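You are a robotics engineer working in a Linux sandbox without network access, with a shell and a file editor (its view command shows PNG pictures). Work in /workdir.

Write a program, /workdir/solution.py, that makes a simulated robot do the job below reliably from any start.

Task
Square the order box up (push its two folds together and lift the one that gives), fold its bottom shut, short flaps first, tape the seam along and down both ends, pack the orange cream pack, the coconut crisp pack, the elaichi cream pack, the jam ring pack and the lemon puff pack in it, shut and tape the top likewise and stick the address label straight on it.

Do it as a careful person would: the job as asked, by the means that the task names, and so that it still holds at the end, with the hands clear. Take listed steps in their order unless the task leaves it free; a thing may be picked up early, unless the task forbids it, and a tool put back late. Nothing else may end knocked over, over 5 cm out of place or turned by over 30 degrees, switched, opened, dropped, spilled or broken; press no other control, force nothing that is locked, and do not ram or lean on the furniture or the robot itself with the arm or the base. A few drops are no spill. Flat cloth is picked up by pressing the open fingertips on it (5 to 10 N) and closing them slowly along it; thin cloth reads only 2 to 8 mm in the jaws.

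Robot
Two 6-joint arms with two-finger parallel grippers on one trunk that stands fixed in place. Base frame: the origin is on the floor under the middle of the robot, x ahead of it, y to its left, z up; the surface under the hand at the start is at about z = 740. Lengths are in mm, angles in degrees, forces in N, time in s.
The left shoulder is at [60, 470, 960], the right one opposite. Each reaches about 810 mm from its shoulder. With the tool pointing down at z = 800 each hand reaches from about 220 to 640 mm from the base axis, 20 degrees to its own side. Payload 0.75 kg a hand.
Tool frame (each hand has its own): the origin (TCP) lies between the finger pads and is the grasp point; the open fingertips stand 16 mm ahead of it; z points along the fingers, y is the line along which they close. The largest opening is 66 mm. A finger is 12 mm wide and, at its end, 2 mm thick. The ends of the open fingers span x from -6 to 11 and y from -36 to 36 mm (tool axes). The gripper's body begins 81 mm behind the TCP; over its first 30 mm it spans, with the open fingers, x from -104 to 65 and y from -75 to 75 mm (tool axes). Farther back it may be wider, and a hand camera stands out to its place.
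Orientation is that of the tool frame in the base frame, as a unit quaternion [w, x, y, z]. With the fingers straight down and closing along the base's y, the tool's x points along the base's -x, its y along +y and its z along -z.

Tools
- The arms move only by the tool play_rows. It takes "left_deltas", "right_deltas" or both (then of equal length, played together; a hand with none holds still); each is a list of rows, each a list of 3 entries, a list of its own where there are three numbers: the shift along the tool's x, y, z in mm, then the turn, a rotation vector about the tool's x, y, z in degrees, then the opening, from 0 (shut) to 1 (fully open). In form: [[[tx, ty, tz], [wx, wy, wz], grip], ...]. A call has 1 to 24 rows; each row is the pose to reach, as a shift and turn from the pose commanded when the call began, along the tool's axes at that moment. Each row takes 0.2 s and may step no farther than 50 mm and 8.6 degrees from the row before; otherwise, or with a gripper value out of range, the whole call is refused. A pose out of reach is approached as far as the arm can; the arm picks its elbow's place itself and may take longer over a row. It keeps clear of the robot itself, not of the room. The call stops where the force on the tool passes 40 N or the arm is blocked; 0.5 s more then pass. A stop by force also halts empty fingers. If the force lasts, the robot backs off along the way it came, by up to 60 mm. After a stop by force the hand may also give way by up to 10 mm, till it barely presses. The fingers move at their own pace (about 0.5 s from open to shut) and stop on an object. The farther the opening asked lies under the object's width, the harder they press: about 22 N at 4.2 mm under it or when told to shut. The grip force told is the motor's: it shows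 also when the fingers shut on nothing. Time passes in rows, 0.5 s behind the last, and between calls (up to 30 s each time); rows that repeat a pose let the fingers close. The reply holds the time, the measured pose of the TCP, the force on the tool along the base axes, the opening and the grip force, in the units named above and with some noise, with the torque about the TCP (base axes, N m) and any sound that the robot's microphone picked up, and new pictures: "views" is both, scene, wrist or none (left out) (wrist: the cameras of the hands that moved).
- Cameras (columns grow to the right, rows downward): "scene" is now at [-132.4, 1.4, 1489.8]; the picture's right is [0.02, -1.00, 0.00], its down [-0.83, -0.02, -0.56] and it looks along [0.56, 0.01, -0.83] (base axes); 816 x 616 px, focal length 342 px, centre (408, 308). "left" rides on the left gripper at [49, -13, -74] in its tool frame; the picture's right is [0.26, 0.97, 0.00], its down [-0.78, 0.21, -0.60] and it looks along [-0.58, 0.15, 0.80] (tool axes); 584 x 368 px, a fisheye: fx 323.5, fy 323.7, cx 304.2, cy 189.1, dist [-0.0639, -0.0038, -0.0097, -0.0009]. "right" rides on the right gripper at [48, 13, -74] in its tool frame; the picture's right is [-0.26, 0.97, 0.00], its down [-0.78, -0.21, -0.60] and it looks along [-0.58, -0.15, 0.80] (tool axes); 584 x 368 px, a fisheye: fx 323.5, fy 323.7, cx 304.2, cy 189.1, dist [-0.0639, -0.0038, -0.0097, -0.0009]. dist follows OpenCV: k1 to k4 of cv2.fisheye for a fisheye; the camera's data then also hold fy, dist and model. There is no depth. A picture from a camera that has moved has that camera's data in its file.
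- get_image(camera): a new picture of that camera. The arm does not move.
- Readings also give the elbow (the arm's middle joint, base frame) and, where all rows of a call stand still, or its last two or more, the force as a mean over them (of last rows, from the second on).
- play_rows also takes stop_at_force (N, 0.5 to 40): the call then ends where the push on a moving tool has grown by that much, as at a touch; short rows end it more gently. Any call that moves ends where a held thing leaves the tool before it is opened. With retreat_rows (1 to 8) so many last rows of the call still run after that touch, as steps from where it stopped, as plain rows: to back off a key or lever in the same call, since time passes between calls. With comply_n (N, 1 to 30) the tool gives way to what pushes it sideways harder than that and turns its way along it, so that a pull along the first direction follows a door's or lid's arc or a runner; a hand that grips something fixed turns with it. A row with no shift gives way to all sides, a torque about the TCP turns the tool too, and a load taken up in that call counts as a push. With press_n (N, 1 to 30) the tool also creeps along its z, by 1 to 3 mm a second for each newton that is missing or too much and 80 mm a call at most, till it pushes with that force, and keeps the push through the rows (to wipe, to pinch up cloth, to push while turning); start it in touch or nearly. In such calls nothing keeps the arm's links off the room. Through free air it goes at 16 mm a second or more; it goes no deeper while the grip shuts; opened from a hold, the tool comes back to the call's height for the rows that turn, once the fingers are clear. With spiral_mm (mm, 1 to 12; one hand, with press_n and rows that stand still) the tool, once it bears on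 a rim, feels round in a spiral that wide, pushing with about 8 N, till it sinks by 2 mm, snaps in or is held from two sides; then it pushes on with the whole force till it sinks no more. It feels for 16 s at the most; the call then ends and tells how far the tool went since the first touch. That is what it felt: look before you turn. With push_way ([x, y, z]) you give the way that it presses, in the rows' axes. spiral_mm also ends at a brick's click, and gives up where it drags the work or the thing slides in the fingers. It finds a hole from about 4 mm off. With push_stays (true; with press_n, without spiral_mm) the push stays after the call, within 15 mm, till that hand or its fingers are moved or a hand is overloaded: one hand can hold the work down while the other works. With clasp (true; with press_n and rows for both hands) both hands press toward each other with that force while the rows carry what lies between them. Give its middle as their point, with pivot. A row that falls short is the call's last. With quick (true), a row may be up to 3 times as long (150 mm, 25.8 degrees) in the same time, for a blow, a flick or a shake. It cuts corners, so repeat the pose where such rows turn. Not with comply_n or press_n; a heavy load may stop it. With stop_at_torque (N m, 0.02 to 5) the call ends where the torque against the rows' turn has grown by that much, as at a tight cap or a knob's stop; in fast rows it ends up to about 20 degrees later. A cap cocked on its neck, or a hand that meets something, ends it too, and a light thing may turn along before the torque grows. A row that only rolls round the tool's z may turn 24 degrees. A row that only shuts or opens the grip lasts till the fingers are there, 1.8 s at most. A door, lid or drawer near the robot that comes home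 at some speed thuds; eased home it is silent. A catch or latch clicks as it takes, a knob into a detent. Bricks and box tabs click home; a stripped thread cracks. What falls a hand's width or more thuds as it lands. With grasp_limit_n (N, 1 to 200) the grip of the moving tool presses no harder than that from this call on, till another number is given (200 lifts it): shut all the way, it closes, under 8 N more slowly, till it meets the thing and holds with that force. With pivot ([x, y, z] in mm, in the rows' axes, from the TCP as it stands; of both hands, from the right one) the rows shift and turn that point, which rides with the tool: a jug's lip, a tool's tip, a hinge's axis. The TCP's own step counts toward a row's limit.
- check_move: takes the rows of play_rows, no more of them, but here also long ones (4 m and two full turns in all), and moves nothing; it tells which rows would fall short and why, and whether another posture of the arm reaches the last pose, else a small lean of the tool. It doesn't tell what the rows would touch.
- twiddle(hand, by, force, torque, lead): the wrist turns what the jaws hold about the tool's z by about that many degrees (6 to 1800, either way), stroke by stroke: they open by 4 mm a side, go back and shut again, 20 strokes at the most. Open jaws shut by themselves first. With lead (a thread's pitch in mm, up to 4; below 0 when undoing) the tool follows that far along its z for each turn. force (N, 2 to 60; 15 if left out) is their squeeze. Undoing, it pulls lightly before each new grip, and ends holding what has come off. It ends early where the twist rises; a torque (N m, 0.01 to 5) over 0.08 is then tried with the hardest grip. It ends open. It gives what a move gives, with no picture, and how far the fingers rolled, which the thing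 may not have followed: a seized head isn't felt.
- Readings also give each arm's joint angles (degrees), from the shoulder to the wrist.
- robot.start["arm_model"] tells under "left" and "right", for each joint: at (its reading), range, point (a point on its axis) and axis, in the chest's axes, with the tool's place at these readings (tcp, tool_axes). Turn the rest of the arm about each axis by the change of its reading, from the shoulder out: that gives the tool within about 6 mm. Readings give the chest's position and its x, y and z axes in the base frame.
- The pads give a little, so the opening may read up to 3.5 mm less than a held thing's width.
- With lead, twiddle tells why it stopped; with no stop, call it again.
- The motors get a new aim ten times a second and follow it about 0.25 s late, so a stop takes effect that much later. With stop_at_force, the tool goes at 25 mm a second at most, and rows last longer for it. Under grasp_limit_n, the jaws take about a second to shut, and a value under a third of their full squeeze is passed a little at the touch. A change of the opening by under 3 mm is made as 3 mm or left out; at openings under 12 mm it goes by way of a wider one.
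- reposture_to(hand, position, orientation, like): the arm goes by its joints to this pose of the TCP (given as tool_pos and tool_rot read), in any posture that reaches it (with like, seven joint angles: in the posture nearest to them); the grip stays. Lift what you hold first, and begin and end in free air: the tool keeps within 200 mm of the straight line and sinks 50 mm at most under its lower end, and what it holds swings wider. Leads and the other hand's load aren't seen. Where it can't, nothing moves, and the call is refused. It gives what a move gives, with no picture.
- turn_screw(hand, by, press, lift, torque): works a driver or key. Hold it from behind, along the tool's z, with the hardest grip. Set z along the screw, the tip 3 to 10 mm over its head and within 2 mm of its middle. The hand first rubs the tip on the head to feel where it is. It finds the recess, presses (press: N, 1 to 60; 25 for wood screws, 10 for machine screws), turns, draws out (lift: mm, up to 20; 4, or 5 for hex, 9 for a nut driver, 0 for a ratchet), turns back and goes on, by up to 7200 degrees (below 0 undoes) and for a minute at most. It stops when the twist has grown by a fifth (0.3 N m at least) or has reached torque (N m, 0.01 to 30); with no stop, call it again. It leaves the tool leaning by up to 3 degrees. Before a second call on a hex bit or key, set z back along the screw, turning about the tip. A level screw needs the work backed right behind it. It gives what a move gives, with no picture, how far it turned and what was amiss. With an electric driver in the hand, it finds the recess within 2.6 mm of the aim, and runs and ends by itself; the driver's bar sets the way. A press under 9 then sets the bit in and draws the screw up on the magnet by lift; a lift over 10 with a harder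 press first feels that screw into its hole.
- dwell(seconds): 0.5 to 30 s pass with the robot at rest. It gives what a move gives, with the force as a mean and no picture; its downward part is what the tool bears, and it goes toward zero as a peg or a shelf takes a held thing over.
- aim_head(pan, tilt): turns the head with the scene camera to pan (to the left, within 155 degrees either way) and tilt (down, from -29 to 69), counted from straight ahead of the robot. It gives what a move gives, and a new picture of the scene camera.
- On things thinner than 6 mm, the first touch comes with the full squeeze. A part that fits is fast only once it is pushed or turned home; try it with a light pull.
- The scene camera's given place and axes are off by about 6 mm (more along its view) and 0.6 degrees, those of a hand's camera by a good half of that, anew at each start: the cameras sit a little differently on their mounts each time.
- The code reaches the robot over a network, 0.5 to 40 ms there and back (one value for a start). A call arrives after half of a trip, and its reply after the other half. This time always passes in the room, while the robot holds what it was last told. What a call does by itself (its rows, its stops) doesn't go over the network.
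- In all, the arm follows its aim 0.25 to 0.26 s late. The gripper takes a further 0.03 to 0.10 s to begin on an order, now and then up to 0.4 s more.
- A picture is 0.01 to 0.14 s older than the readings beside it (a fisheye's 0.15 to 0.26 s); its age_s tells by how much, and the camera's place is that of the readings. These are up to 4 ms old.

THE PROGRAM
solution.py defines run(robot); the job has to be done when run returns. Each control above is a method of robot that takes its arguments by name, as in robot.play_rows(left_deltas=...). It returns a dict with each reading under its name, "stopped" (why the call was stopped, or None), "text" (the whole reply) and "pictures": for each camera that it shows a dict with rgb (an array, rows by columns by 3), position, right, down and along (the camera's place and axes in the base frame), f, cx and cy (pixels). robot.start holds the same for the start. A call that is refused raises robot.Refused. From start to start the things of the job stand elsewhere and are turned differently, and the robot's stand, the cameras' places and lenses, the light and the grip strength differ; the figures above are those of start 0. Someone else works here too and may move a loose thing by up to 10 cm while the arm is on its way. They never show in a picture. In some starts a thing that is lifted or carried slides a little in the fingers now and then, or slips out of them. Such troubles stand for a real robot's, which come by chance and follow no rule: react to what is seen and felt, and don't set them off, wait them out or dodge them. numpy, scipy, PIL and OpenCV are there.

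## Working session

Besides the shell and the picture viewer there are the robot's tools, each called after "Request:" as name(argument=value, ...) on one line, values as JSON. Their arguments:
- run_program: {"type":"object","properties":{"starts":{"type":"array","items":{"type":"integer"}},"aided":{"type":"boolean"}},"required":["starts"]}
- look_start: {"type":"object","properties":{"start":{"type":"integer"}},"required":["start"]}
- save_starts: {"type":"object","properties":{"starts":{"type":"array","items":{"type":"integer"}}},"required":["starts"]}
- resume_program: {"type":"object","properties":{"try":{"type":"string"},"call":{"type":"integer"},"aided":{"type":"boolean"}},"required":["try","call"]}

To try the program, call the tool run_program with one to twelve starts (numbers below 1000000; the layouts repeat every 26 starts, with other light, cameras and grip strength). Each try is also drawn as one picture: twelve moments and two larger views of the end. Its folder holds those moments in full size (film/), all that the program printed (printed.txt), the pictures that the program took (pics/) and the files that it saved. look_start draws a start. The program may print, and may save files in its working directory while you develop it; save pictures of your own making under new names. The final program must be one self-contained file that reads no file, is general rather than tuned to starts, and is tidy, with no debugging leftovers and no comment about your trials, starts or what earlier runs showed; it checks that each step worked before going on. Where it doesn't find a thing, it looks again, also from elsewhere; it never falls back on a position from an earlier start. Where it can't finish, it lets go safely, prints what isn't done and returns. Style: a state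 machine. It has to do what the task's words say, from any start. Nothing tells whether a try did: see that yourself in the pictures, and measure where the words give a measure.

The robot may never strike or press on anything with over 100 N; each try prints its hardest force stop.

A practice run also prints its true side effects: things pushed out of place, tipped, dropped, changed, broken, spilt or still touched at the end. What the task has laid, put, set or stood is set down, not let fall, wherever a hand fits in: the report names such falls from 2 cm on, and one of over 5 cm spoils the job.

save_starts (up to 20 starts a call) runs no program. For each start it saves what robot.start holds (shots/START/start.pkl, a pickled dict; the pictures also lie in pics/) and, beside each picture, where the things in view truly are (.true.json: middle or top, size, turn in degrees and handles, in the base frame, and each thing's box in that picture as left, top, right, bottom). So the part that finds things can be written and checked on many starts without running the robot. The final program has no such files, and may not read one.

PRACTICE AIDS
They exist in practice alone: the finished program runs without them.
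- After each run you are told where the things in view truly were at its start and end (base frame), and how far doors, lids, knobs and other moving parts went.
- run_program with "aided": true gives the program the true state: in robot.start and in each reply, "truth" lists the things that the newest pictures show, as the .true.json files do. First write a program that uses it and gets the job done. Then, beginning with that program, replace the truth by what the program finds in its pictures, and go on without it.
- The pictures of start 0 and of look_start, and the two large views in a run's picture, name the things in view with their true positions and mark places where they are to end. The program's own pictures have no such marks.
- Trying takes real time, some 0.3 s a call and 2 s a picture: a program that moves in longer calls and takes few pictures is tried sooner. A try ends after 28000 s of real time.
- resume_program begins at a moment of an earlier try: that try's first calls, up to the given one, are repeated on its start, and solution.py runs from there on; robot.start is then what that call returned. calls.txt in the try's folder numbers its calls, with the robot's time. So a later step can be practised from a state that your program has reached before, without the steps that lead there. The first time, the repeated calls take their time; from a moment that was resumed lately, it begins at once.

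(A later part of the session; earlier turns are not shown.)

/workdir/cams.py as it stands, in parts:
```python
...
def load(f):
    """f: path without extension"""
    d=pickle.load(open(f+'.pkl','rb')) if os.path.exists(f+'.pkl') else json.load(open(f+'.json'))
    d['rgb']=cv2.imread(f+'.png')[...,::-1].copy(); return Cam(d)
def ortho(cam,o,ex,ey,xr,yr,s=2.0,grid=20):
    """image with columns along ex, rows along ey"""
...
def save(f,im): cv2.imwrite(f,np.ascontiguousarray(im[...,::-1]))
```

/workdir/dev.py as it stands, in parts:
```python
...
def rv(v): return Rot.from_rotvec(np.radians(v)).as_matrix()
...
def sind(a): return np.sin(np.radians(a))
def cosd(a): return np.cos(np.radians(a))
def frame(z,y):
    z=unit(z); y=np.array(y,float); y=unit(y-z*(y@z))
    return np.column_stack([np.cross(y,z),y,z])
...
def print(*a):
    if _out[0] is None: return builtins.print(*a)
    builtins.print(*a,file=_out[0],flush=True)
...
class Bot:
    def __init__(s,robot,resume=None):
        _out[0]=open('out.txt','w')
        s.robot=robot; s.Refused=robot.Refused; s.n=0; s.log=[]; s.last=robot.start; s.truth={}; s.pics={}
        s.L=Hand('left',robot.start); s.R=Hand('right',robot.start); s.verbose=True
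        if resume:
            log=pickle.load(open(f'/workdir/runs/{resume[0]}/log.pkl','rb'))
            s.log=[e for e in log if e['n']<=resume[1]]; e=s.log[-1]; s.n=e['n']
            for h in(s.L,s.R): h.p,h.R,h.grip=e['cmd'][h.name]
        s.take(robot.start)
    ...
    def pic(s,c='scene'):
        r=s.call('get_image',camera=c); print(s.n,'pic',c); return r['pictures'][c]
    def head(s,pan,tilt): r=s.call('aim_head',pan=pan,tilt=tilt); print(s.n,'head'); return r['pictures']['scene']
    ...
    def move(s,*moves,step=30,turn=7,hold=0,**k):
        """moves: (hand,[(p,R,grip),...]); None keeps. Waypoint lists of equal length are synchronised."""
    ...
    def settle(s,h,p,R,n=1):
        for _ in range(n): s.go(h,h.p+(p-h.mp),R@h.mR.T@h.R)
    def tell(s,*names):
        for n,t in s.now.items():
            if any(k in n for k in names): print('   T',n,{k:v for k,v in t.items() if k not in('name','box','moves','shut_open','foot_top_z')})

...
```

Request:
run_program(starts=[0,1,2,3,4,6,7,8,9,10,11,12], aided=true)

```text
start 0: the program ran to its end; ended at 4 s after 2 calls; force stops 0; side effects: none; picture: runs/010_start0/film.png
truly, at the start (base frame, mm): order box middle [471.0, 92.0, 742.0], turned -98.0 degrees; orange cream pack middle [373.0, 400.0, 766.0], turned -94.0 degrees; order box inside top [425.0, 98.0, 833.0], turned -98.0 degrees; coconut crisp pack middle [437.0, 400.0, 766.0], turned -97.0 degrees; elaichi cream pack middle [500.0, 389.0, 766.0], turned -93.0 degrees; jam ring pack middle [565.0, 389.0, 766.0], turned -96.0 degrees; lemon puff pack middle [628.0, 378.0, 766.0], turned -94.0 degrees; address label middle [687.0, -190.0, 815.0], turned -90.0 degrees; order box back bottom flap middle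 [350.0, -74.0, 752.0], turned to 0.0 degrees (shut 90.0, open 0.0); order box back wall middle [448.0, -87.0, 752.0], turned to 178.0 degrees (shut 90.0, open 0.0); order box front bottom flap middle [373.0, 105.0, 742.0], turned to 0.0 degrees (shut 90.0, open 0.0); order box left bottom flap middle [383.0, 144.0, 749.0], turned to 0.0 degrees (shut 90.0, open 0.0); order box left wall middle [477.0, 131.0, 749.0], turned to 2.0 degrees (shut 90.0, open 0.0); order box back top flap middle [546.0, -100.0, 752.0], turned to 0.0 degrees (shut 90.0, open 0.0); order tray middle [501.0, 392.0, 746.0], turned -95.0 degrees; order box front top flap middle [569.0, 79.0, 742.0], turned to 0.0 degrees (shut 90.0, open 0.0)
truly, at the end (base frame, mm): order box middle [471.0, 92.0, 742.0], turned -98.0 degrees; orange cream pack middle [373.0, 400.0, 766.0], turned -94.0 degrees; order box inside top [425.0, 98.0, 833.0], turned -98.0 degrees; coconut crisp pack middle [437.0, 400.0, 766.0], turned -97.0 degrees; elaichi cream pack middle [500.0, 389.0, 766.0], turned -93.0 degrees; jam ring pack middle [565.0, 389.0, 766.0], turned -96.0 degrees; lemon puff pack middle [628.0, 378.0, 766.0], turned -94.0 degrees; address label middle [687.0, -190.0, 815.0], turned -90.0 degrees; red tape gun middle [474.0, -331.0, 769.0], turned -7.0 degrees; order tray middle [501.0, 392.0, 746.0], turned -95.0 degrees
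truly, parts that move: order box back bottom flap turns from 90 (shut) to 0 (open) degrees: 0 at the start, 0 to 0 on the way, 0 at the end; order box back wall turns from 90 (shut) to 0 (open) degrees: 178 at the start, 178 to 178 on the way, 178 at the end; order box front bottom flap turns from 90 (shut) to 0 (open) degrees: 0 at the start, 0 to 0 on the way, 0 at the end; order box left bottom flap turns from 90 (shut) to 0 (open) degrees: 0 at the start, 0 to 0 on the way, 0 at the end; order box left wall turns from 90 (shut) to 0 (open) degrees: 2 at the start, 2 to 2 on the way, 2 at the end; order box back top flap turns from 90 (shut) to 0 (open) degrees: 0 at the start, 0 to 0 on the way, 0 at the end; order box front top flap turns from 90 (shut) to 0 (open) degrees: 0 at the start, 0 to 0 on the way, 0 at the end

start 1: the program ran to its end; ended at 4 s after 2 calls; force stops 0; side effects: none; picture: runs/010_start1/film.png
truly, at the start (base frame, mm): order box middle [421.0, 104.0, 742.0], turned -84.0 degrees; orange cream pack middle [313.0, 355.0, 766.0], turned -84.0 degrees; order box inside top [374.0, 99.0, 833.0], turned -84.0 degrees; coconut crisp pack middle [376.0, 367.0, 766.0], turned -87.0 degrees; elaichi cream pack middle [440.0, 367.0, 766.0], turned -83.0 degrees; jam ring pack middle [503.0, 379.0, 766.0], turned -86.0 degrees; lemon puff pack middle [568.0, 379.0, 766.0], turned -84.0 degrees; address label middle [637.0, -190.0, 815.0], turned -90.0 degrees; order box back bottom flap middle [340.0, -85.0, 752.0], turned to 0.0 degrees (shut 90.0, open 0.0); order box back wall middle [438.0, -75.0, 752.0], turned to 178.0 degrees (shut 90.0, open 0.0); order box front bottom flap middle [322.0, 94.0, 742.0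], turned to 0.0 degrees (shut 90.0, open 0.0); order box left bottom flap middle [322.0, 135.0, 749.0], turned to 0.0 degrees (shut 90.0, open 0.0); order box left wall middle [417.0, 144.0, 749.0], turned to 2.0 degrees (shut 90.0, open 0.0); order tray middle [440.0, 370.0, 746.0], turned -85.0 degrees; order box back top flap middle [537.0, -65.0, 752.0], turned to 0.0 degrees (shut 90.0, open 0.0); order box front top flap middle [519.0, 114.0, 742.0], turned to 0.0 degrees (shut 90.0, open 0.0)
truly, at the end (base frame, mm): order box middle [421.0, 104.0, 742.0], turned -84.0 degrees; orange cream pack middle [313.0, 355.0, 766.0], turned -84.0 degrees; order box inside top [374.0, 99.0, 833.0], turned -84.0 degrees; coconut crisp pack middle [376.0, 367.0, 766.0], turned -87.0 degrees; elaichi cream pack middle [440.0, 367.0, 766.0], turned -83.0 degrees; jam ring pack middle [503.0, 379.0, 766.0], turned -86.0 degrees; lemon puff pack middle [568.0, 379.0, 766.0], turned -84.0 degrees; address label middle [637.0, -190.0, 815.0], turned -90.0 degrees; red tape gun middle [423.0, -327.0, 769.0], turned -9.0 degrees; order tray middle [440.0, 370.0, 746.0], turned -85.0 degrees
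truly, parts that move: order box back bottom flap turns from 90 (shut) to 0 (open) degrees: 0 at the start, 0 to 0 on the way, 0 at the end; order box back wall turns from 90 (shut) to 0 (open) degrees: 178 at the start, 178 to 178 on the way, 178 at the end; order box front bottom flap turns from 90 (shut) to 0 (open) degrees: 0 at the start, 0 to 0 on the way, 0 at the end; order box left bottom flap turns from 90 (shut) to 0 (open) degrees: 0 at the start, 0 to 0 on the way, 0 at the end; order box left wall turns from 90 (shut) to 0 (open) degrees: 2 at the start, 2 to 2 on the way, 2 at the end; order box back top flap turns from 90 (shut) to 0 (open) degrees: 0 at the start, 0 to 0 on the way, 0 at the end; order box front top flap turns from 90 (shut) to 0 (open) degrees: 0 at the start, 0 to 0 on the way, 0 at the end

start 2: the program ran to its end; ended at 4 s after 2 calls; force stops 0; side effects: none; picture: runs/010_start2/film.png
truly, at the start (base frame, mm): order box middle [467.0, 104.0, 742.0], turned -82.0 degrees; orange cream pack middle [367.0, 371.0, 766.0], turned -84.0 degrees; order box inside top [420.0, 97.0, 833.0], turned -82.0 degrees; coconut crisp pack middle [431.0, 382.0, 766.0], turned -87.0 degrees; elaichi cream pack middle [495.0, 381.0, 766.0], turned -83.0 degrees; jam ring pack middle [558.0, 393.0, 766.0], turned -86.0 degrees; lemon puff pack middle [622.0, 392.0, 766.0], turned -84.0 degrees; address label middle [700.0, -188.0, 815.0], turned -91.0 degrees; order box back bottom flap middle [394.0, -88.0, 752.0], turned to 0.0 degrees (shut 90.0, open 0.0); order box front bottom flap middle [369.0, 90.0, 742.0], turned to 0.0 degrees (shut 90.0, open 0.0); order box left bottom flap middle [367.0, 130.0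, 749.0], turned to 0.0 degrees (shut 90.0, open 0.0); order box back wall middle [492.0, -74.0, 752.0], turned to 178.0 degrees (shut 90.0, open 0.0); order box left wall middle [461.0, 143.0, 749.0], turned to 2.0 degrees (shut 90.0, open 0.0); order tray middle [495.0, 384.0, 746.0], turned -85.0 degrees; order box back top flap middle [590.0, -60.0, 752.0], turned to 0.0 degrees (shut 90.0, open 0.0); order box front top flap middle [564.0, 118.0, 742.0], turned to 0.0 degrees (shut 90.0, open 0.0)
truly, at the end (base frame, mm): order box middle [467.0, 104.0, 742.0], turned -82.0 degrees; orange cream pack middle [367.0, 371.0, 766.0], turned -84.0 degrees; order box inside top [420.0, 97.0, 833.0], turned -82.0 degrees; coconut crisp pack middle [431.0, 382.0, 766.0], turned -87.0 degrees; elaichi cream pack middle [495.0, 381.0, 766.0], turned -83.0 degrees; jam ring pack middle [558.0, 393.0, 766.0], turned -86.0 degrees; lemon puff pack middle [622.0, 392.0, 766.0], turned -84.0 degrees; address label middle [700.0, -188.0, 815.0], turned -91.0 degrees; red tape gun middle [454.0, -343.0, 769.0], turned -1.0 degrees; order tray middle [495.0, 384.0, 746.0], turned -85.0 degrees
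truly, parts that move: order box back bottom flap turns from 90 (shut) to 0 (open) degrees: 0 at the start, 0 to 0 on the way, 0 at the end; order box front bottom flap turns from 90 (shut) to 0 (open) degrees: 0 at the start, 0 to 0 on the way, 0 at the end; order box left bottom flap turns from 90 (shut) to 0 (open) degrees: 0 at the start, 0 to 0 on the way, 0 at the end; order box back wall turns from 90 (shut) to 0 (open) degrees: 178 at the start, 178 to 178 on the way, 178 at the end; order box left wall turns from 90 (shut) to 0 (open) degrees: 2 at the start, 2 to 2 on the way, 2 at the end; order box back top flap turns from 90 (shut) to 0 (open) degrees: 0 at the start, 0 to 0 on the way, 0 at the end; order box front top flap turns from 90 (shut) to 0 (open) degrees: 0 at the start, 0 to 0 on the way, 0 at the end

start 3: the program ran to its end; ended at 4 s after 2 calls; force stops 0; side effects: none; picture: runs/010_start3/film.png
truly, at the start (base frame, mm): order box middle [458.0, 117.0, 742.0], turned -89.0 degrees; orange cream pack middle [378.0, 402.0, 766.0], turned -94.0 degrees; order box inside top [411.0, 117.0, 833.0], turned -89.0 degrees; coconut crisp pack middle [442.0, 402.0, 766.0], turned -97.0 degrees; elaichi cream pack middle [505.0, 390.0, 766.0], turned -93.0 degrees; jam ring pack middle [569.0, 391.0, 766.0], turned -96.0 degrees; lemon puff pack middle [633.0, 379.0, 766.0], turned -94.0 degrees; address label middle [698.0, -193.0, 815.0], turned -91.0 degrees; order box back bottom flap middle [362.0, -64.0, 752.0], turned to 0.0 degrees (shut 90.0, open 0.0); order box front bottom flap middle [359.0, 116.0, 742.0], turned to 0.0 degrees (shut 90.0, open 0.0); order box left bottom flap middle [362.0, 156.0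, 749.0], turned to 0.0 degrees (shut 90.0, open 0.0); order box back wall middle [460.0, -63.0, 752.0], turned to 178.0 degrees (shut 90.0, open 0.0); order box left wall middle [457.0, 157.0, 749.0], turned to 2.0 degrees (shut 90.0, open 0.0); order box back top flap middle [559.0, -61.0, 752.0], turned to 0.0 degrees (shut 90.0, open 0.0); order box front top flap middle [557.0, 119.0, 742.0], turned to 0.0 degrees (shut 90.0, open 0.0); order tray middle [505.0, 393.0, 746.0], turned -95.0 degrees
truly, at the end (base frame, mm): order box middle [458.0, 117.0, 742.0], turned -89.0 degrees; orange cream pack middle [378.0, 402.0, 766.0], turned -94.0 degrees; order box inside top [411.0, 117.0, 833.0], turned -89.0 degrees; coconut crisp pack middle [442.0, 402.0, 766.0], turned -97.0 degrees; elaichi cream pack middle [505.0, 390.0, 766.0], turned -93.0 degrees; jam ring pack middle [569.0, 391.0, 766.0], turned -96.0 degrees; lemon puff pack middle [633.0, 379.0, 766.0], turned -94.0 degrees; address label middle [698.0, -193.0, 815.0], turned -91.0 degrees; order tray middle [505.0, 393.0, 746.0], turned -95.0 degrees; red tape gun middle [472.0, -261.0, 769.0], turned 6.0 degrees
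truly, parts that move: order box back bottom flap turns from 90 (shut) to 0 (open) degrees: 0 at the start, 0 to 0 on the way, 0 at the end; order box front bottom flap turns from 90 (shut) to 0 (open) degrees: 0 at the start, 0 to 0 on the way, 0 at the end; order box left bottom flap turns from 90 (shut) to 0 (open) degrees: 0 at the start, 0 to 0 on the way, 0 at the end; order box back wall turns from 90 (shut) to 0 (open) degrees: 178 at the start, 178 to 178 on the way, 178 at the end; order box left wall turns from 90 (shut) to 0 (open) degrees: 2 at the start, 2 to 2 on the way, 2 at the end; order box back top flap turns from 90 (shut) to 0 (open) degrees: 0 at the start, 0 to 0 on the way, 0 at the end; order box front top flap turns from 90 (shut) to 0 (open) degrees: 0 at the start, 0 to 0 on the way, 0 at the end

start 4: the program ran to its end; ended at 4 s after 2 calls; force stops 0; side effects: none; picture: runs/010_start4/film.png
truly, at the start (base frame, mm): order box middle [454.0, 129.0, 742.0], turned -93.0 degrees; orange cream pack middle [364.0, 377.0, 766.0], turned -88.0 degrees; order box inside top [407.0, 131.0, 833.0], turned -93.0 degrees; coconut crisp pack middle [428.0, 385.0, 766.0], turned -91.0 degrees; elaichi cream pack middle [492.0, 381.0, 766.0], turned -87.0 degrees; jam ring pack middle [556.0, 388.0, 766.0], turned -90.0 degrees; lemon puff pack middle [620.0, 384.0, 766.0], turned -88.0 degrees; address label middle [687.0, -190.0, 815.0], turned -90.0 degrees; order box back bottom flap middle [346.0, -46.0, 752.0], turned to 0.0 degrees (shut 90.0, open 0.0); order box front bottom flap middle [355.0, 134.0, 742.0], turned to 0.0 degrees (shut 90.0, open 0.0); order box left bottom flap middle [361.0, 173.0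, 749.0], turned to 0.0 degrees (shut 90.0, open 0.0); order box back wall middle [445.0, -51.0, 752.0], turned to 178.0 degrees (shut 90.0, open 0.0); order box left wall middle [456.0, 169.0, 749.0], turned to 2.0 degrees (shut 90.0, open 0.0); order tray middle [492.0, 384.0, 746.0], turned -89.0 degrees; order box back top flap middle [543.0, -56.0, 752.0], turned to 0.0 degrees (shut 90.0, open 0.0); order box front top flap middle [553.0, 124.0, 742.0], turned to 0.0 degrees (shut 90.0, open 0.0)
truly, at the end (base frame, mm): order box middle [454.0, 129.0, 742.0], turned -93.0 degrees; orange cream pack middle [364.0, 377.0, 766.0], turned -88.0 degrees; order box inside top [407.0, 131.0, 833.0], turned -93.0 degrees; coconut crisp pack middle [428.0, 385.0, 766.0], turned -91.0 degrees; elaichi cream pack middle [492.0, 381.0, 766.0], turned -87.0 degrees; jam ring pack middle [556.0, 388.0, 766.0], turned -90.0 degrees; lemon puff pack middle [620.0, 384.0, 766.0], turned -88.0 degrees; address label middle [687.0, -190.0, 815.0], turned -90.0 degrees; red tape gun middle [471.0, -273.0, 769.0], turned -18.0 degrees; order tray middle [492.0, 384.0, 746.0], turned -89.0 degrees
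truly, parts that move: order box back bottom flap turns from 90 (shut) to 0 (open) degrees: 0 at the start, 0 to 0 on the way, 0 at the end; order box front bottom flap turns from 90 (shut) to 0 (open) degrees: 0 at the start, 0 to 0 on the way, 0 at the end; order box left bottom flap turns from 90 (shut) to 0 (open) degrees: 0 at the start, 0 to 0 on the way, 0 at the end; order box back wall turns from 90 (shut) to 0 (open) degrees: 178 at the start, 178 to 178 on the way, 178 at the end; order box left wall turns from 90 (shut) to 0 (open) degrees: 2 at the start, 2 to 2 on the way, 2 at the end; order box back top flap turns from 90 (shut) to 0 (open) degrees: 0 at the start, 0 to 0 on the way, 0 at the end; order box front top flap turns from 90 (shut) to 0 (open) degrees: 0 at the start, 0 to 0 on the way, 0 at the end

start 6: the program ran to its end; ended at 4 s after 2 calls; force stops 0; side effects: none; picture: runs/010_start6/film.png
truly, at the start (base frame, mm): order box middle [422.0, 193.0, 742.0], turned -88.0 degrees; orange cream pack middle [325.0, 427.0, 766.0], turned -84.0 degrees; order box inside top [375.0, 192.0, 833.0], turned -88.0 degrees; coconut crisp pack middle [388.0, 439.0, 766.0], turned -87.0 degrees; elaichi cream pack middle [452.0, 438.0, 766.0], turned -83.0 degrees; jam ring pack middle [515.0, 450.0, 766.0], turned -86.0 degrees; lemon puff pack middle [580.0, 450.0, 766.0], turned -84.0 degrees; address label middle [637.0, -140.0, 815.0], turned -90.0 degrees; order box back bottom flap middle [328.0, 10.0, 752.0], turned to 0.0 degrees (shut 90.0, open 0.0); order box back wall middle [427.0, 13.0, 752.0], turned to 178.0 degrees (shut 90.0, open 0.0); order box front bottom flap middle [323.0, 190.0, 742.0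], turned to 0.0 degrees (shut 90.0, open 0.0); order box left bottom flap middle [326.0, 231.0, 749.0], turned to 0.0 degrees (shut 90.0, open 0.0); order box left wall middle [421.0, 233.0, 749.0], turned to 2.0 degrees (shut 90.0, open 0.0); order box back top flap middle [526.0, 16.0, 752.0], turned to 0.0 degrees (shut 90.0, open 0.0); order tray middle [452.0, 441.0, 746.0], turned -85.0 degrees; order box left top flap middle [516.0, 236.0, 749.0], turned to 0.0 degrees (shut 90.0, open 0.0)
truly, at the end (base frame, mm): order box middle [422.0, 193.0, 742.0], turned -88.0 degrees; orange cream pack middle [325.0, 427.0, 766.0], turned -84.0 degrees; order box inside top [375.0, 192.0, 833.0], turned -88.0 degrees; coconut crisp pack middle [388.0, 439.0, 766.0], turned -87.0 degrees; elaichi cream pack middle [452.0, 438.0, 766.0], turned -83.0 degrees; jam ring pack middle [515.0, 450.0, 766.0], turned -86.0 degrees; lemon puff pack middle [580.0, 450.0, 766.0], turned -84.0 degrees; address label middle [637.0, -140.0, 815.0], turned -90.0 degrees; order tray middle [452.0, 441.0, 746.0], turned -85.0 degrees; red tape gun middle [415.0, -268.0, 769.0], turned -25.0 degrees; order box left bottom flap middle [326.0, 231.0, 749.0], turned to 0.0 degrees (shut 90.0, open 0.0); order box left wall middle [421.0, 233.0, 749.0], turned to 2.0 degrees (shut 90.0, open 0.0)
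truly, parts that move: order box back bottom flap turns from 90 (shut) to 0 (open) degrees: 0 at the start, 0 to 0 on the way, 0 at the end; order box back wall turns from 90 (shut) to 0 (open) degrees: 178 at the start, 178 to 178 on the way, 178 at the end; order box front bottom flap turns from 90 (shut) to 0 (open) degrees: 0 at the start, 0 to 0 on the way, 0 at the end; order box left bottom flap turns from 90 (shut) to 0 (open) degrees: 0 at the start, 0 to 0 on the way, 0 at the end; order box left wall turns from 90 (shut) to 0 (open) degrees: 2 at the start, 2 to 2 on the way, 2 at the end; order box back top flap turns from 90 (shut) to 0 (open) degrees: 0 at the start, 0 to 0 on the way, 0 at the end; order box left top flap turns from 90 (shut) to 0 (open) degrees: 0 at the start, 0 to 0 on the way, 0 at the end

start 7: the program ran to its end; ended at 4 s after 2 calls; force stops 0; side effects: none; picture: runs/010_start7/film.png
truly, at the start (base frame, mm): order box middle [406.0, 130.0, 742.0], turned -100.0 degrees; orange cream pack middle [321.0, 413.0, 766.0], turned -86.0 degrees; order box inside top [360.0, 138.0, 833.0], turned -100.0 degrees; coconut crisp pack middle [385.0, 422.0, 766.0], turned -89.0 degrees; elaichi cream pack middle [449.0, 420.0, 766.0], turned -85.0 degrees; jam ring pack middle [512.0, 429.0, 766.0], turned -88.0 degrees; lemon puff pack middle [577.0, 426.0, 766.0], turned -86.0 degrees; address label middle [660.0, -140.0, 815.0], turned -95.0 degrees; order box back bottom flap middle [279.0, -31.0, 752.0], turned to 0.0 degrees (shut 90.0, open 0.0); order box back wall middle [376.0, -48.0, 752.0], turned to 178.0 degrees (shut 90.0, open 0.0); order box front bottom flap middle [309.0, 146.0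, 742.0], turned to 0.0 degrees (shut 90.0, open 0.0); order box left bottom flap middle [319.0, 185.0, 749.0], turned to 0.0 degrees (shut 90.0, open 0.0); order tray middle [449.0, 423.0, 746.0], turned -87.0 degrees; order box left wall middle [413.0, 169.0, 749.0], turned to 2.0 degrees (shut 90.0, open 0.0); order box back top flap middle [474.0, -64.0, 752.0], turned to 0.0 degrees (shut 90.0, open 0.0); order box front top flap middle [504.0, 113.0, 742.0], turned to 0.0 degrees (shut 90.0, open 0.0)
truly, at the end (base frame, mm): order box middle [406.0, 130.0, 742.0], turned -100.0 degrees; orange cream pack middle [321.0, 413.0, 766.0], turned -86.0 degrees; order box inside top [360.0, 138.0, 833.0], turned -100.0 degrees; coconut crisp pack middle [385.0, 422.0, 766.0], turned -89.0 degrees; elaichi cream pack middle [449.0, 420.0, 766.0], turned -85.0 degrees; jam ring pack middle [512.0, 429.0, 766.0], turned -88.0 degrees; lemon puff pack middle [577.0, 426.0, 766.0], turned -86.0 degrees; address label middle [660.0, -140.0, 815.0], turned -95.0 degrees; order tray middle [449.0, 423.0, 746.0], turned -87.0 degrees; red tape gun middle [433.0, -251.0, 769.0], turned -9.0 degrees; order box left bottom flap middle [319.0, 185.0, 749.0], turned to 0.0 degrees (shut 90.0, open 0.0)
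truly, parts that move: order box back bottom flap turns from 90 (shut) to 0 (open) degrees: 0 at the start, 0 to 0 on the way, 0 at the end; order box back wall turns from 90 (shut) to 0 (open) degrees: 178 at the start, 178 to 178 on the way, 178 at the end; order box front bottom flap turns from 90 (shut) to 0 (open) degrees: 0 at the start, 0 to 0 on the way, 0 at the end; order box left bottom flap turns from 90 (shut) to 0 (open) degrees: 0 at the start, 0 to 0 on the way, 0 at the end; order box left wall turns from 90 (shut) to 0 (open) degrees: 2 at the start, 2 to 2 on the way, 2 at the end; order box back top flap turns from 90 (shut) to 0 (open) degrees: 0 at the start, 0 to 0 on the way, 0 at the end; order box front top flap turns from 90 (shut) to 0 (open) degrees: 0 at the start, 0 to 0 on the way, 0 at the end

start 8: the program ran to its end; ended at 4 s after 2 calls; force stops 0; side effects: none; picture: runs/010_start8/film.png
truly, at the start (base frame, mm): order box middle [454.0, 101.0, 742.0], turned -86.0 degrees; orange cream pack middle [377.0, 357.0, 766.0], turned -81.0 degrees; order box inside top [407.0, 98.0, 833.0], turned -86.0 degrees; coconut crisp pack middle [440.0, 371.0, 766.0], turned -84.0 degrees; elaichi cream pack middle [504.0, 374.0, 766.0], turned -80.0 degrees; jam ring pack middle [567.0, 388.0, 766.0], turned -83.0 degrees; lemon puff pack middle [631.0, 391.0, 766.0], turned -81.0 degrees; address label middle [680.0, -188.0, 815.0], turned -90.0 degrees; order box front bottom flap middle [356.0, 94.0, 742.0], turned to 0.0 degrees (shut 90.0, open 0.0); order box left bottom flap middle [357.0, 134.0, 749.0], turned to 0.0 degrees (shut 90.0, open 0.0); order box back bottom flap middle [367.0, -85.0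, 752.0], turned to 0.0 degrees (shut 90.0, open 0.0); order box left wall middle [452.0, 141.0, 749.0], turned to 2.0 degrees (shut 90.0, open 0.0); order box back wall middle [466.0, -79.0, 752.0], turned to 178.0 degrees (shut 90.0, open 0.0); order tray middle [504.0, 377.0, 746.0], turned -82.0 degrees; order box front top flap middle [553.0, 107.0, 742.0], turned to 0.0 degrees (shut 90.0, open 0.0); order box left top flap middle [546.0, 147.0, 749.0], turned to 0.0 degrees (shut 90.0, open 0.0)
truly, at the end (base frame, mm): order box middle [454.0, 101.0, 742.0], turned -86.0 degrees; orange cream pack middle [377.0, 357.0, 766.0], turned -81.0 degrees; order box inside top [407.0, 98.0, 833.0], turned -86.0 degrees; coconut crisp pack middle [440.0, 371.0, 766.0], turned -84.0 degrees; elaichi cream pack middle [504.0, 374.0, 766.0], turned -80.0 degrees; jam ring pack middle [567.0, 388.0, 766.0], turned -83.0 degrees; lemon puff pack middle [631.0, 391.0, 766.0], turned -81.0 degrees; address label middle [680.0, -188.0, 815.0], turned -90.0 degrees; red tape gun middle [466.0, -323.0, 769.0], turned -8.0 degrees; order tray middle [504.0, 377.0, 746.0], turned -82.0 degrees
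truly, parts that move: order box front bottom flap turns from 90 (shut) to 0 (open) degrees: 0 at the start, 0 to 0 on the way, 0 at the end; order box left bottom flap turns from 90 (shut) to 0 (open) degrees: 0 at the start, 0 to 0 on the way, 0 at the end; order box back bottom flap turns from 90 (shut) to 0 (open) degrees: 0 at the start, 0 to 0 on the way, 0 at the end; order box left wall turns from 90 (shut) to 0 (open) degrees: 2 at the start, 2 to 2 on the way, 2 at the end; order box back wall turns from 90 (shut) to 0 (open) degrees: 178 at the start, 178 to 178 on the way, 178 at the end; order box front top flap turns from 90 (shut) to 0 (open) degrees: 0 at the start, 0 to 0 on the way, 0 at the end; order box left top flap turns from 90 (shut) to 0 (open) degrees: 0 at the start, 0 to 0 on the way, 0 at the end

start 9: the program ran to its end; ended at 4 s after 2 calls; force stops 0; side effects: none; picture: runs/010_start9/film.png
truly, at the start (base frame, mm): orange cream pack middle [348.0, 369.0, 766.0], turned -89.0 degrees; order box inside top [416.0, 103.0, 833.0], turned -86.0 degrees; coconut crisp pack middle [412.0, 376.0, 766.0], turned -92.0 degrees; elaichi cream pack middle [476.0, 370.0, 766.0], turned -88.0 degrees; jam ring pack middle [540.0, 376.0, 766.0], turned -91.0 degrees; lemon puff pack middle [604.0, 370.0, 766.0], turned -89.0 degrees; address label middle [698.0, -192.0, 815.0], turned -89.0 degrees; order box back bottom flap middle [377.0, -80.0, 752.0], turned to 0.0 degrees (shut 90.0, open 0.0); order box front bottom flap middle [364.0, 100.0, 742.0], turned to 0.0 degrees (shut 90.0, open 0.0); order box back wall middle [475.0, -73.0, 752.0], turned to 178.0 degrees (shut 90.0, open 0.0); order box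 left bottom flap middle [365.0, 140.0, 749.0], turned to 0.0 degrees (shut 90.0, open 0.0); order box left wall middle [460.0, 147.0, 749.0], turned to 2.0 degrees (shut 90.0, open 0.0); order box back top flap middle [574.0, -66.0, 752.0], turned to 0.0 degrees (shut 90.0, open 0.0); order box front top flap middle [561.0, 113.0, 742.0], turned to 0.0 degrees (shut 90.0, open 0.0); order box left top flap middle [555.0, 153.0, 749.0], turned to 0.0 degrees (shut 90.0, open 0.0); red tape gun middle [469.0, -269.0, 769.0], turned -9.0 degrees
truly, at the end (base frame, mm): orange cream pack middle [348.0, 369.0, 766.0], turned -89.0 degrees; order box inside top [416.0, 103.0, 833.0], turned -86.0 degrees; coconut crisp pack middle [412.0, 376.0, 766.0], turned -92.0 degrees; elaichi cream pack middle [476.0, 370.0, 766.0], turned -88.0 degrees; jam ring pack middle [540.0, 376.0, 766.0], turned -91.0 degrees; lemon puff pack middle [604.0, 370.0, 766.0], turned -89.0 degrees; address label middle [698.0, -192.0, 815.0], turned -89.0 degrees; order tray middle [476.0, 373.0, 746.0], turned -90.0 degrees; red tape gun middle [469.0, -269.0, 769.0], turned -9.0 degrees
truly, parts that move: order box back bottom flap turns from 90 (shut) to 0 (open) degrees: 0 at the start, 0 to 0 on the way, 0 at the end; order box front bottom flap turns from 90 (shut) to 0 (open) degrees: 0 at the start, 0 to 0 on the way, 0 at the end; order box back wall turns from 90 (shut) to 0 (open) degrees: 178 at the start, 178 to 178 on the way, 178 at the end; order box left bottom flap turns from 90 (shut) to 0 (open) degrees: 0 at the start, 0 to 0 on the way, 0 at the end; order box left wall turns from 90 (shut) to 0 (open) degrees: 2 at the start, 2 to 2 on the way, 2 at the end;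 order box back top flap turns from 90 (shut) to 0 (open) degrees: 0 at the start, 0 to 0 on the way, 0 at the end; order box front top flap turns from 90 (shut) to 0 (open) degrees: 0 at the start, 0 to 0 on the way, 0 at the end; order box left top flap turns from 90 (shut) to 0 (open) degrees: 0 at the start, 0 to 0 on the way, 0 at the end

start 10: the program ran to its end; ended at 4 s after 2 calls; force stops 0; side effects: none; picture: runs/010_start10/film.png
truly, at the start (base frame, mm): order box middle [467.0, 78.0, 742.0], turned -91.0 degrees; orange cream pack middle [357.0, 372.0, 766.0], turned -88.0 degrees; order box inside top [420.0, 79.0, 833.0], turned -91.0 degrees; coconut crisp pack middle [421.0, 379.0, 766.0], turned -91.0 degrees; elaichi cream pack middle [485.0, 374.0, 766.0], turned -87.0 degrees; jam ring pack middle [549.0, 380.0, 766.0], turned -90.0 degrees; lemon puff pack middle [613.0, 375.0, 766.0], turned -88.0 degrees; address label middle [687.0, -190.0, 815.0], turned -90.0 degrees; order box front bottom flap middle [368.0, 80.0, 742.0], turned to 0.0 degrees (shut 90.0, open 0.0); order box back bottom flap middle [365.0, -100.0, 752.0], turned to 0.0 degrees (shut 90.0, open 0.0); order box left bottom flap middle [373.0, 120.0, 749.0], turned to 0.0 degrees (shut 90.0, open 0.0); order box back wall middle [464.0, -102.0, 752.0], turned to 178.0 degrees (shut 90.0, open 0.0); order box left wall middle [468.0, 118.0, 749.0], turned to 2.0 degrees (shut 90.0, open 0.0); order box front top flap middle [566.0, 76.0, 742.0], turned to 0.0 degrees (shut 90.0, open 0.0); order box back top flap middle [562.0, -104.0, 752.0], turned to 0.0 degrees (shut 90.0, open 0.0); order box left top flap middle [563.0, 116.0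, 749.0], turned to 0.0 degrees (shut 90.0, open 0.0)
truly, at the end (base frame, mm): order box middle [467.0, 78.0, 742.0], turned -91.0 degrees; orange cream pack middle [357.0, 372.0, 766.0], turned -88.0 degrees; order box inside top [420.0, 79.0, 833.0], turned -91.0 degrees; coconut crisp pack middle [421.0, 379.0, 766.0], turned -91.0 degrees; elaichi cream pack middle [485.0, 374.0, 766.0], turned -87.0 degrees; jam ring pack middle [549.0, 380.0, 766.0], turned -90.0 degrees; lemon puff pack middle [613.0, 375.0, 766.0], turned -88.0 degrees; address label middle [687.0, -190.0, 815.0], turned -90.0 degrees; red tape gun middle [471.0, -302.0, 769.0], turned -12.0 degrees; order tray middle [485.0, 377.0, 746.0], turned -89.0 degrees
truly, parts that move: order box front bottom flap turns from 90 (shut) to 0 (open) degrees: 0 at the start, 0 to 0 on the way, 0 at the end; order box back bottom flap turns from 90 (shut) to 0 (open) degrees: 0 at the start, 0 to 0 on the way, 0 at the end; order box left bottom flap turns from 90 (shut) to 0 (open) degrees: 0 at the start, 0 to 0 on the way, 0 at the end; order box back wall turns from 90 (shut) to 0 (open) degrees: 178 at the start, 178 to 178 on the way, 178 at the end; order box left wall turns from 90 (shut) to 0 (open) degrees: 2 at the start, 2 to 2 on the way, 2 at the end; order box front top flap turns from 90 (shut) to 0 (open) degrees: 0 at the start, 0 to 0 on the way, 0 at the end; order box back top flap turns from 90 (shut) to 0 (open) degrees: 0 at the start, 0 to 0 on the way, 0 at the end; order box left top flap turns from 90 (shut) to 0 (open) degrees: 0 at the start, 0 to 0 on the way, 0 at the end

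start 11: the program ran to its end; ended at 4 s after 2 calls; force stops 0; side effects: none; picture: runs/010_start11/film.png
truly, at the start (base frame, mm): order box middle [409.0, 113.0, 742.0], turned -100.0 degrees; orange cream pack middle [309.0, 359.0, 766.0], turned -85.0 degrees; order box inside top [363.0, 121.0, 833.0], turned -100.0 degrees; coconut crisp pack middle [372.0, 369.0, 766.0], turned -88.0 degrees; elaichi cream pack middle [437.0, 367.0, 766.0], turned -84.0 degrees; jam ring pack middle [500.0, 377.0, 766.0], turned -87.0 degrees; lemon puff pack middle [564.0, 375.0, 766.0], turned -85.0 degrees; address label middle [637.0, -190.0, 815.0], turned -90.0 degrees; order box back bottom flap middle [280.0, -46.0, 752.0], turned to 0.0 degrees (shut 90.0, open 0.0); order box back wall middle [377.0, -64.0, 752.0], turned to 178.0 degrees (shut 90.0, open 0.0); order box front bottom flap middle [312.0, 131.0, 742.0], turned to 0.0 degrees (shut 90.0, open 0.0); order box left bottom flap middle [323.0, 169.0, 749.0], turned to 0.0 degrees (shut 90.0, open 0.0); order box left wall middle [416.0, 153.0, 749.0], turned to 2.0 degrees (shut 90.0, open 0.0); order box back top flap middle [474.0, -82.0, 752.0], turned to 0.0 degrees (shut 90.0, open 0.0); order box front top flap middle [506.0, 95.0, 742.0], turned to 0.0 degrees (shut 90.0, open 0.0); order box left top flap middle [509.0, 136.0, 749.0], turned to 0.0 degrees (shut 90.0, open 0.0)
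truly, at the end (base frame, mm): order box middle [409.0, 113.0, 742.0], turned -100.0 degrees; orange cream pack middle [309.0, 359.0, 766.0], turned -85.0 degrees; order box inside top [363.0, 121.0, 833.0], turned -100.0 degrees; coconut crisp pack middle [372.0, 369.0, 766.0], turned -88.0 degrees; elaichi cream pack middle [437.0, 367.0, 766.0], turned -84.0 degrees; jam ring pack middle [500.0, 377.0, 766.0], turned -87.0 degrees; lemon puff pack middle [564.0, 375.0, 766.0], turned -85.0 degrees; address label middle [637.0, -190.0, 815.0], turned -90.0 degrees; red tape gun middle [409.0, -316.0, 769.0], turned -13.0 degrees; order tray middle [436.0, 370.0, 746.0], turned -86.0 degrees
truly, parts that move: order box back bottom flap turns from 90 (shut) to 0 (open) degrees: 0 at the start, 0 to 0 on the way, 0 at the end; order box back wall turns from 90 (shut) to 0 (open) degrees: 178 at the start, 178 to 178 on the way, 178 at the end; order box front bottom flap turns from 90 (shut) to 0 (open) degrees: 0 at the start, 0 to 0 on the way, 0 at the end; order box left bottom flap turns from 90 (shut) to 0 (open) degrees: 0 at the start, 0 to 0 on the way, 0 at the end; order box left wall turns from 90 (shut) to 0 (open) degrees: 2 at the start, 2 to 2 on the way, 2 at the end; order box back top flap turns from 90 (shut) to 0 (open) degrees: 0 at the start, 0 to 0 on the way, 0 at the end; order box front top flap turns from 90 (shut) to 0 (open) degrees: 0 at the start, 0 to 0 on the way, 0 at the end; order box left top flap turns from 90 (shut) to 0 (open) degrees: 0 at the start, 0 to 0 on the way, 0 at the end

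start 12: the program ran to its end; ended at 4 s after 2 calls; force stops 0; side effects: none; picture: runs/010_start12/film.png
truly, at the start (base frame, mm): order box middle [468.0, 142.0, 742.0], turned -97.0 degrees; orange cream pack middle [358.0, 393.0, 766.0], turned -87.0 degrees; order box inside top [421.0, 148.0, 833.0], turned -97.0 degrees; coconut crisp pack middle [422.0, 400.0, 766.0], turned -90.0 degrees; elaichi cream pack middle [486.0, 396.0, 766.0], turned -86.0 degrees; jam ring pack middle [550.0, 404.0, 766.0], turned -89.0 degrees; lemon puff pack middle [614.0, 400.0, 766.0], turned -87.0 degrees; address label middle [687.0, -190.0, 815.0], turned -90.0 degrees; order box back bottom flap middle [348.0, -24.0, 752.0], turned to 0.0 degrees (shut 90.0, open 0.0); order box back wall middle [446.0, -36.0, 752.0], turned to 178.0 degrees (shut 90.0, open 0.0); order box front bottom flap middle [370.0, 155.0, 742.0], turned to 0.0 degrees (shut 90.0, open 0.0); order box left bottom flap middle [379.0, 194.0, 749.0], turned to 0.0 degrees (shut 90.0, open 0.0); order box back top flap middle [544.0, -49.0, 752.0], turned to 0.0 degrees (shut 90.0, open 0.0); order box left wall middle [473.0, 182.0, 749.0], turned to 2.0 degrees (shut 90.0, open 0.0); order box front top flap middle [566.0, 130.0, 742.0], turned to 0.0 degrees (shut 90.0, open 0.0); order box left top flap middle [567.0, 170.0, 749.0], turned to 0.0 degrees (shut 90.0, open 0.0)
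truly, at the end (base frame, mm): order box middle [468.0, 142.0, 742.0], turned -97.0 degrees; orange cream pack middle [358.0, 393.0, 766.0], turned -87.0 degrees; order box inside top [421.0, 148.0, 833.0], turned -97.0 degrees; coconut crisp pack middle [422.0, 400.0, 766.0], turned -90.0 degrees; elaichi cream pack middle [486.0, 396.0, 766.0], turned -86.0 degrees; jam ring pack middle [550.0, 404.0, 766.0], turned -89.0 degrees; lemon puff pack middle [614.0, 400.0, 766.0], turned -87.0 degrees; address label middle [687.0, -190.0, 815.0], turned -90.0 degrees; red tape gun middle [464.0, -318.0, 769.0], turned -15.0 degrees; order tray middle [486.0, 399.0, 746.0], turned -88.0 degrees
truly, parts that move: order box back bottom flap turns from 90 (shut) to 0 (open) degrees: 0 at the start, 0 to 0 on the way, 0 at the end; order box back wall turns from 90 (shut) to 0 (open) degrees: 178 at the start, 178 to 178 on the way, 178 at the end; order box front bottom flap turns from 90 (shut) to 0 (open) degrees: 0 at the start, 0 to 0 on the way, 0 at the end; order box left bottom flap turns from 90 (shut) to 0 (open) degrees: 0 at the start, 0 to 0 on the way, 0 at the end; order box back top flap turns from 90 (shut) to 0 (open) degrees: 0 at the start, 0 to 0 on the way, 0 at the end; order box left wall turns from 90 (shut) to 0 (open) degrees: 2 at the start, 2 to 2 on the way, 2 at the end; order box front top flap turns from 90 (shut) to 0 (open) degrees: 0 at the start, 0 to 0 on the way, 0 at the end; order box left top flap turns from 90 (shut) to 0 (open) degrees: 0 at the start, 0 to 0 on the way, 0 at the end
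```

```bash
cd /workdir
cat > tmp/a.py <<'E'
import sys; sys.path.insert(0,'/workdir')
from cams import *
ims=[]
for i in (0,1,2,3,4,6,7,8,9,10,11,12):
    c=load(f'runs/010_start{i}/p/002_scene')
    im=ortho(c,[0,0,750],-Y,-X,(-560,440),(-860,-140),0.5,100); cv2.putText(im,str(i),(470,350),0,0.6,(255,255,0),2); ims.append(im)
save('tmp/m.png',np.vstack([np.hstack(ims[i:i+3]) for i in(0,3,6,9)]))
E
python3 tmp/a.py
```

```text
(no output)
```

View /workdir/tmp/m.png

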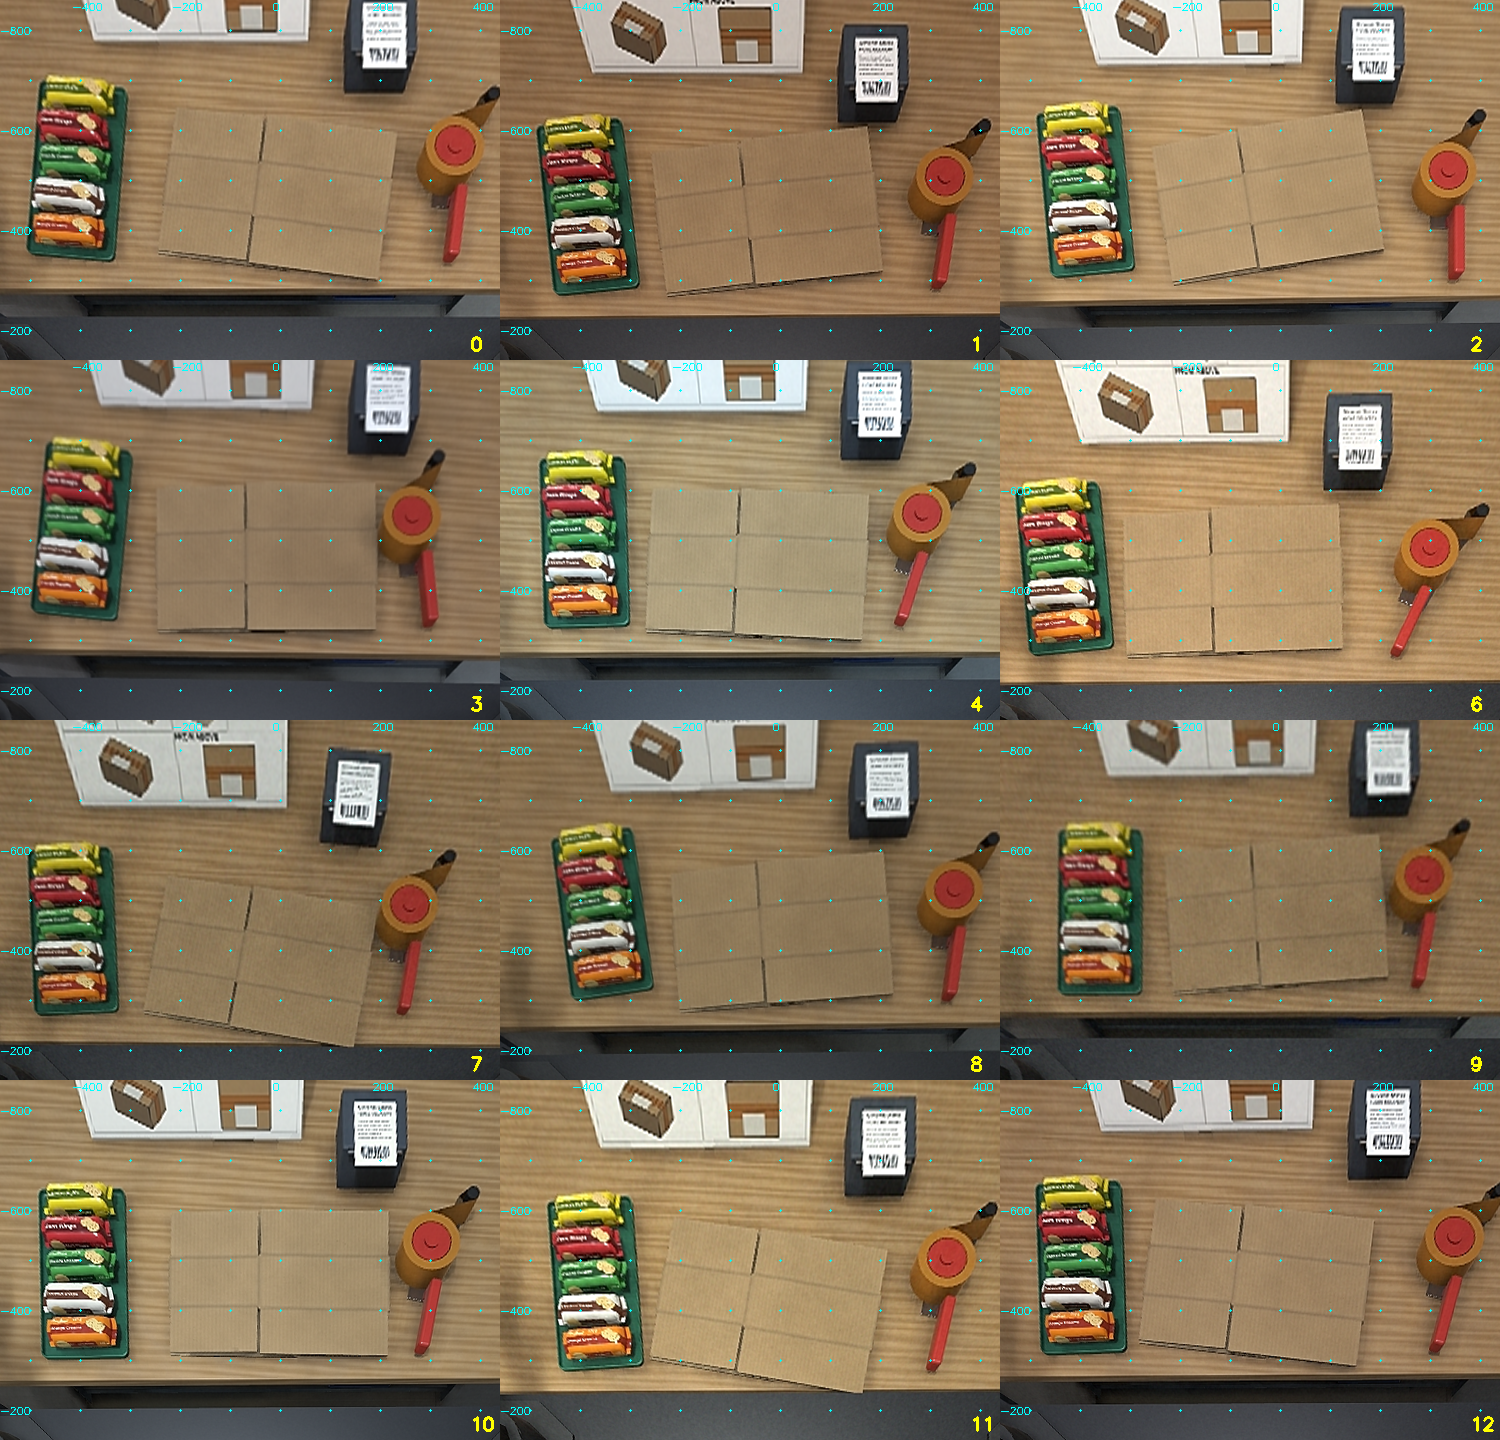

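```bash
cd /workdir; cat >> dev.py <<'E'
def tipat(p,R,d=16): return np.array(p,float)-R[:,2]*d,R
def angles(b):
    print('   ANG',' '.join(f"{''.join(w[0] for w in n.split())}={t['now']}" for n,t in sorted(b.now.items()) if 'now' in t), '| box',*[b.now.get('order box',{}).get(k) for k in('centre','yaw','tilt')])
E
cat > solution.py <<'E'
import sys; sys.path.insert(0,'/workdir')
from dev import *
def run(robot):
    b=Bot(robot); L,R=b.L,b.R
    t=b.truth['order box']; c=np.array(t['centre']); c[2]=740; ex,ey,_=rv([0,0,t['yaw']+90]).T
    b.head(0,52)
    RL=frame(-Z*cosd(20)-ey*sind(20),-ex); RR=frame(-Z*cosd(30)+ey*sind(30),ex)
    pl=c+ey*142+Z*4; pr=c-ey*322+Z*4
    b.move((L,[tipat(pl+Z*100,RL)+(0.8,)]),(R,[tipat(pr+Z*100,RR)+(0.8,)]))
    b.move((L,[tipat(pl+Z*30,RL)]),(R,[tipat(pr+Z*30,RR)]))
    b.settle(L,*tipat(pl+Z*25,RL)); b.settle(R,*tipat(pr+Z*25,RR))
    b.move((L,[(L.p-Z*26,)]),(R,[(R.p-Z*26,)]),step=6,views='both'); angles(b)
    b.move((L,[(L.p-ey*14,)]),(R,[(R.p+ey*14,)]),step=4); angles(b)
    r0=R.p.copy(); l0=L.p.copy()
    def arc(th): return r0+174*(ey*(1-cosd(th))+Z*sind(th))+ey*6*min(1,th/5)
    for a0,a1 in((0,10),(10,30),(30,60)):
        b.move((R,[(arc(th),) for th in np.arange(a0+2.5,a1+.1,2.5)]),views='scene'); angles(b)
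    for a0,a1 in((60,90),(90,60),(60,105),(105,60),(60,120),(120,60)):
        b.move((R,[(arc(th),) for th in np.linspace(a0,a1,12)[1:]]),hold=2); angles(b)
    b.pic(); angles(b); b.tell('wall','flap','order box')
E

```

```text
(no output)
```

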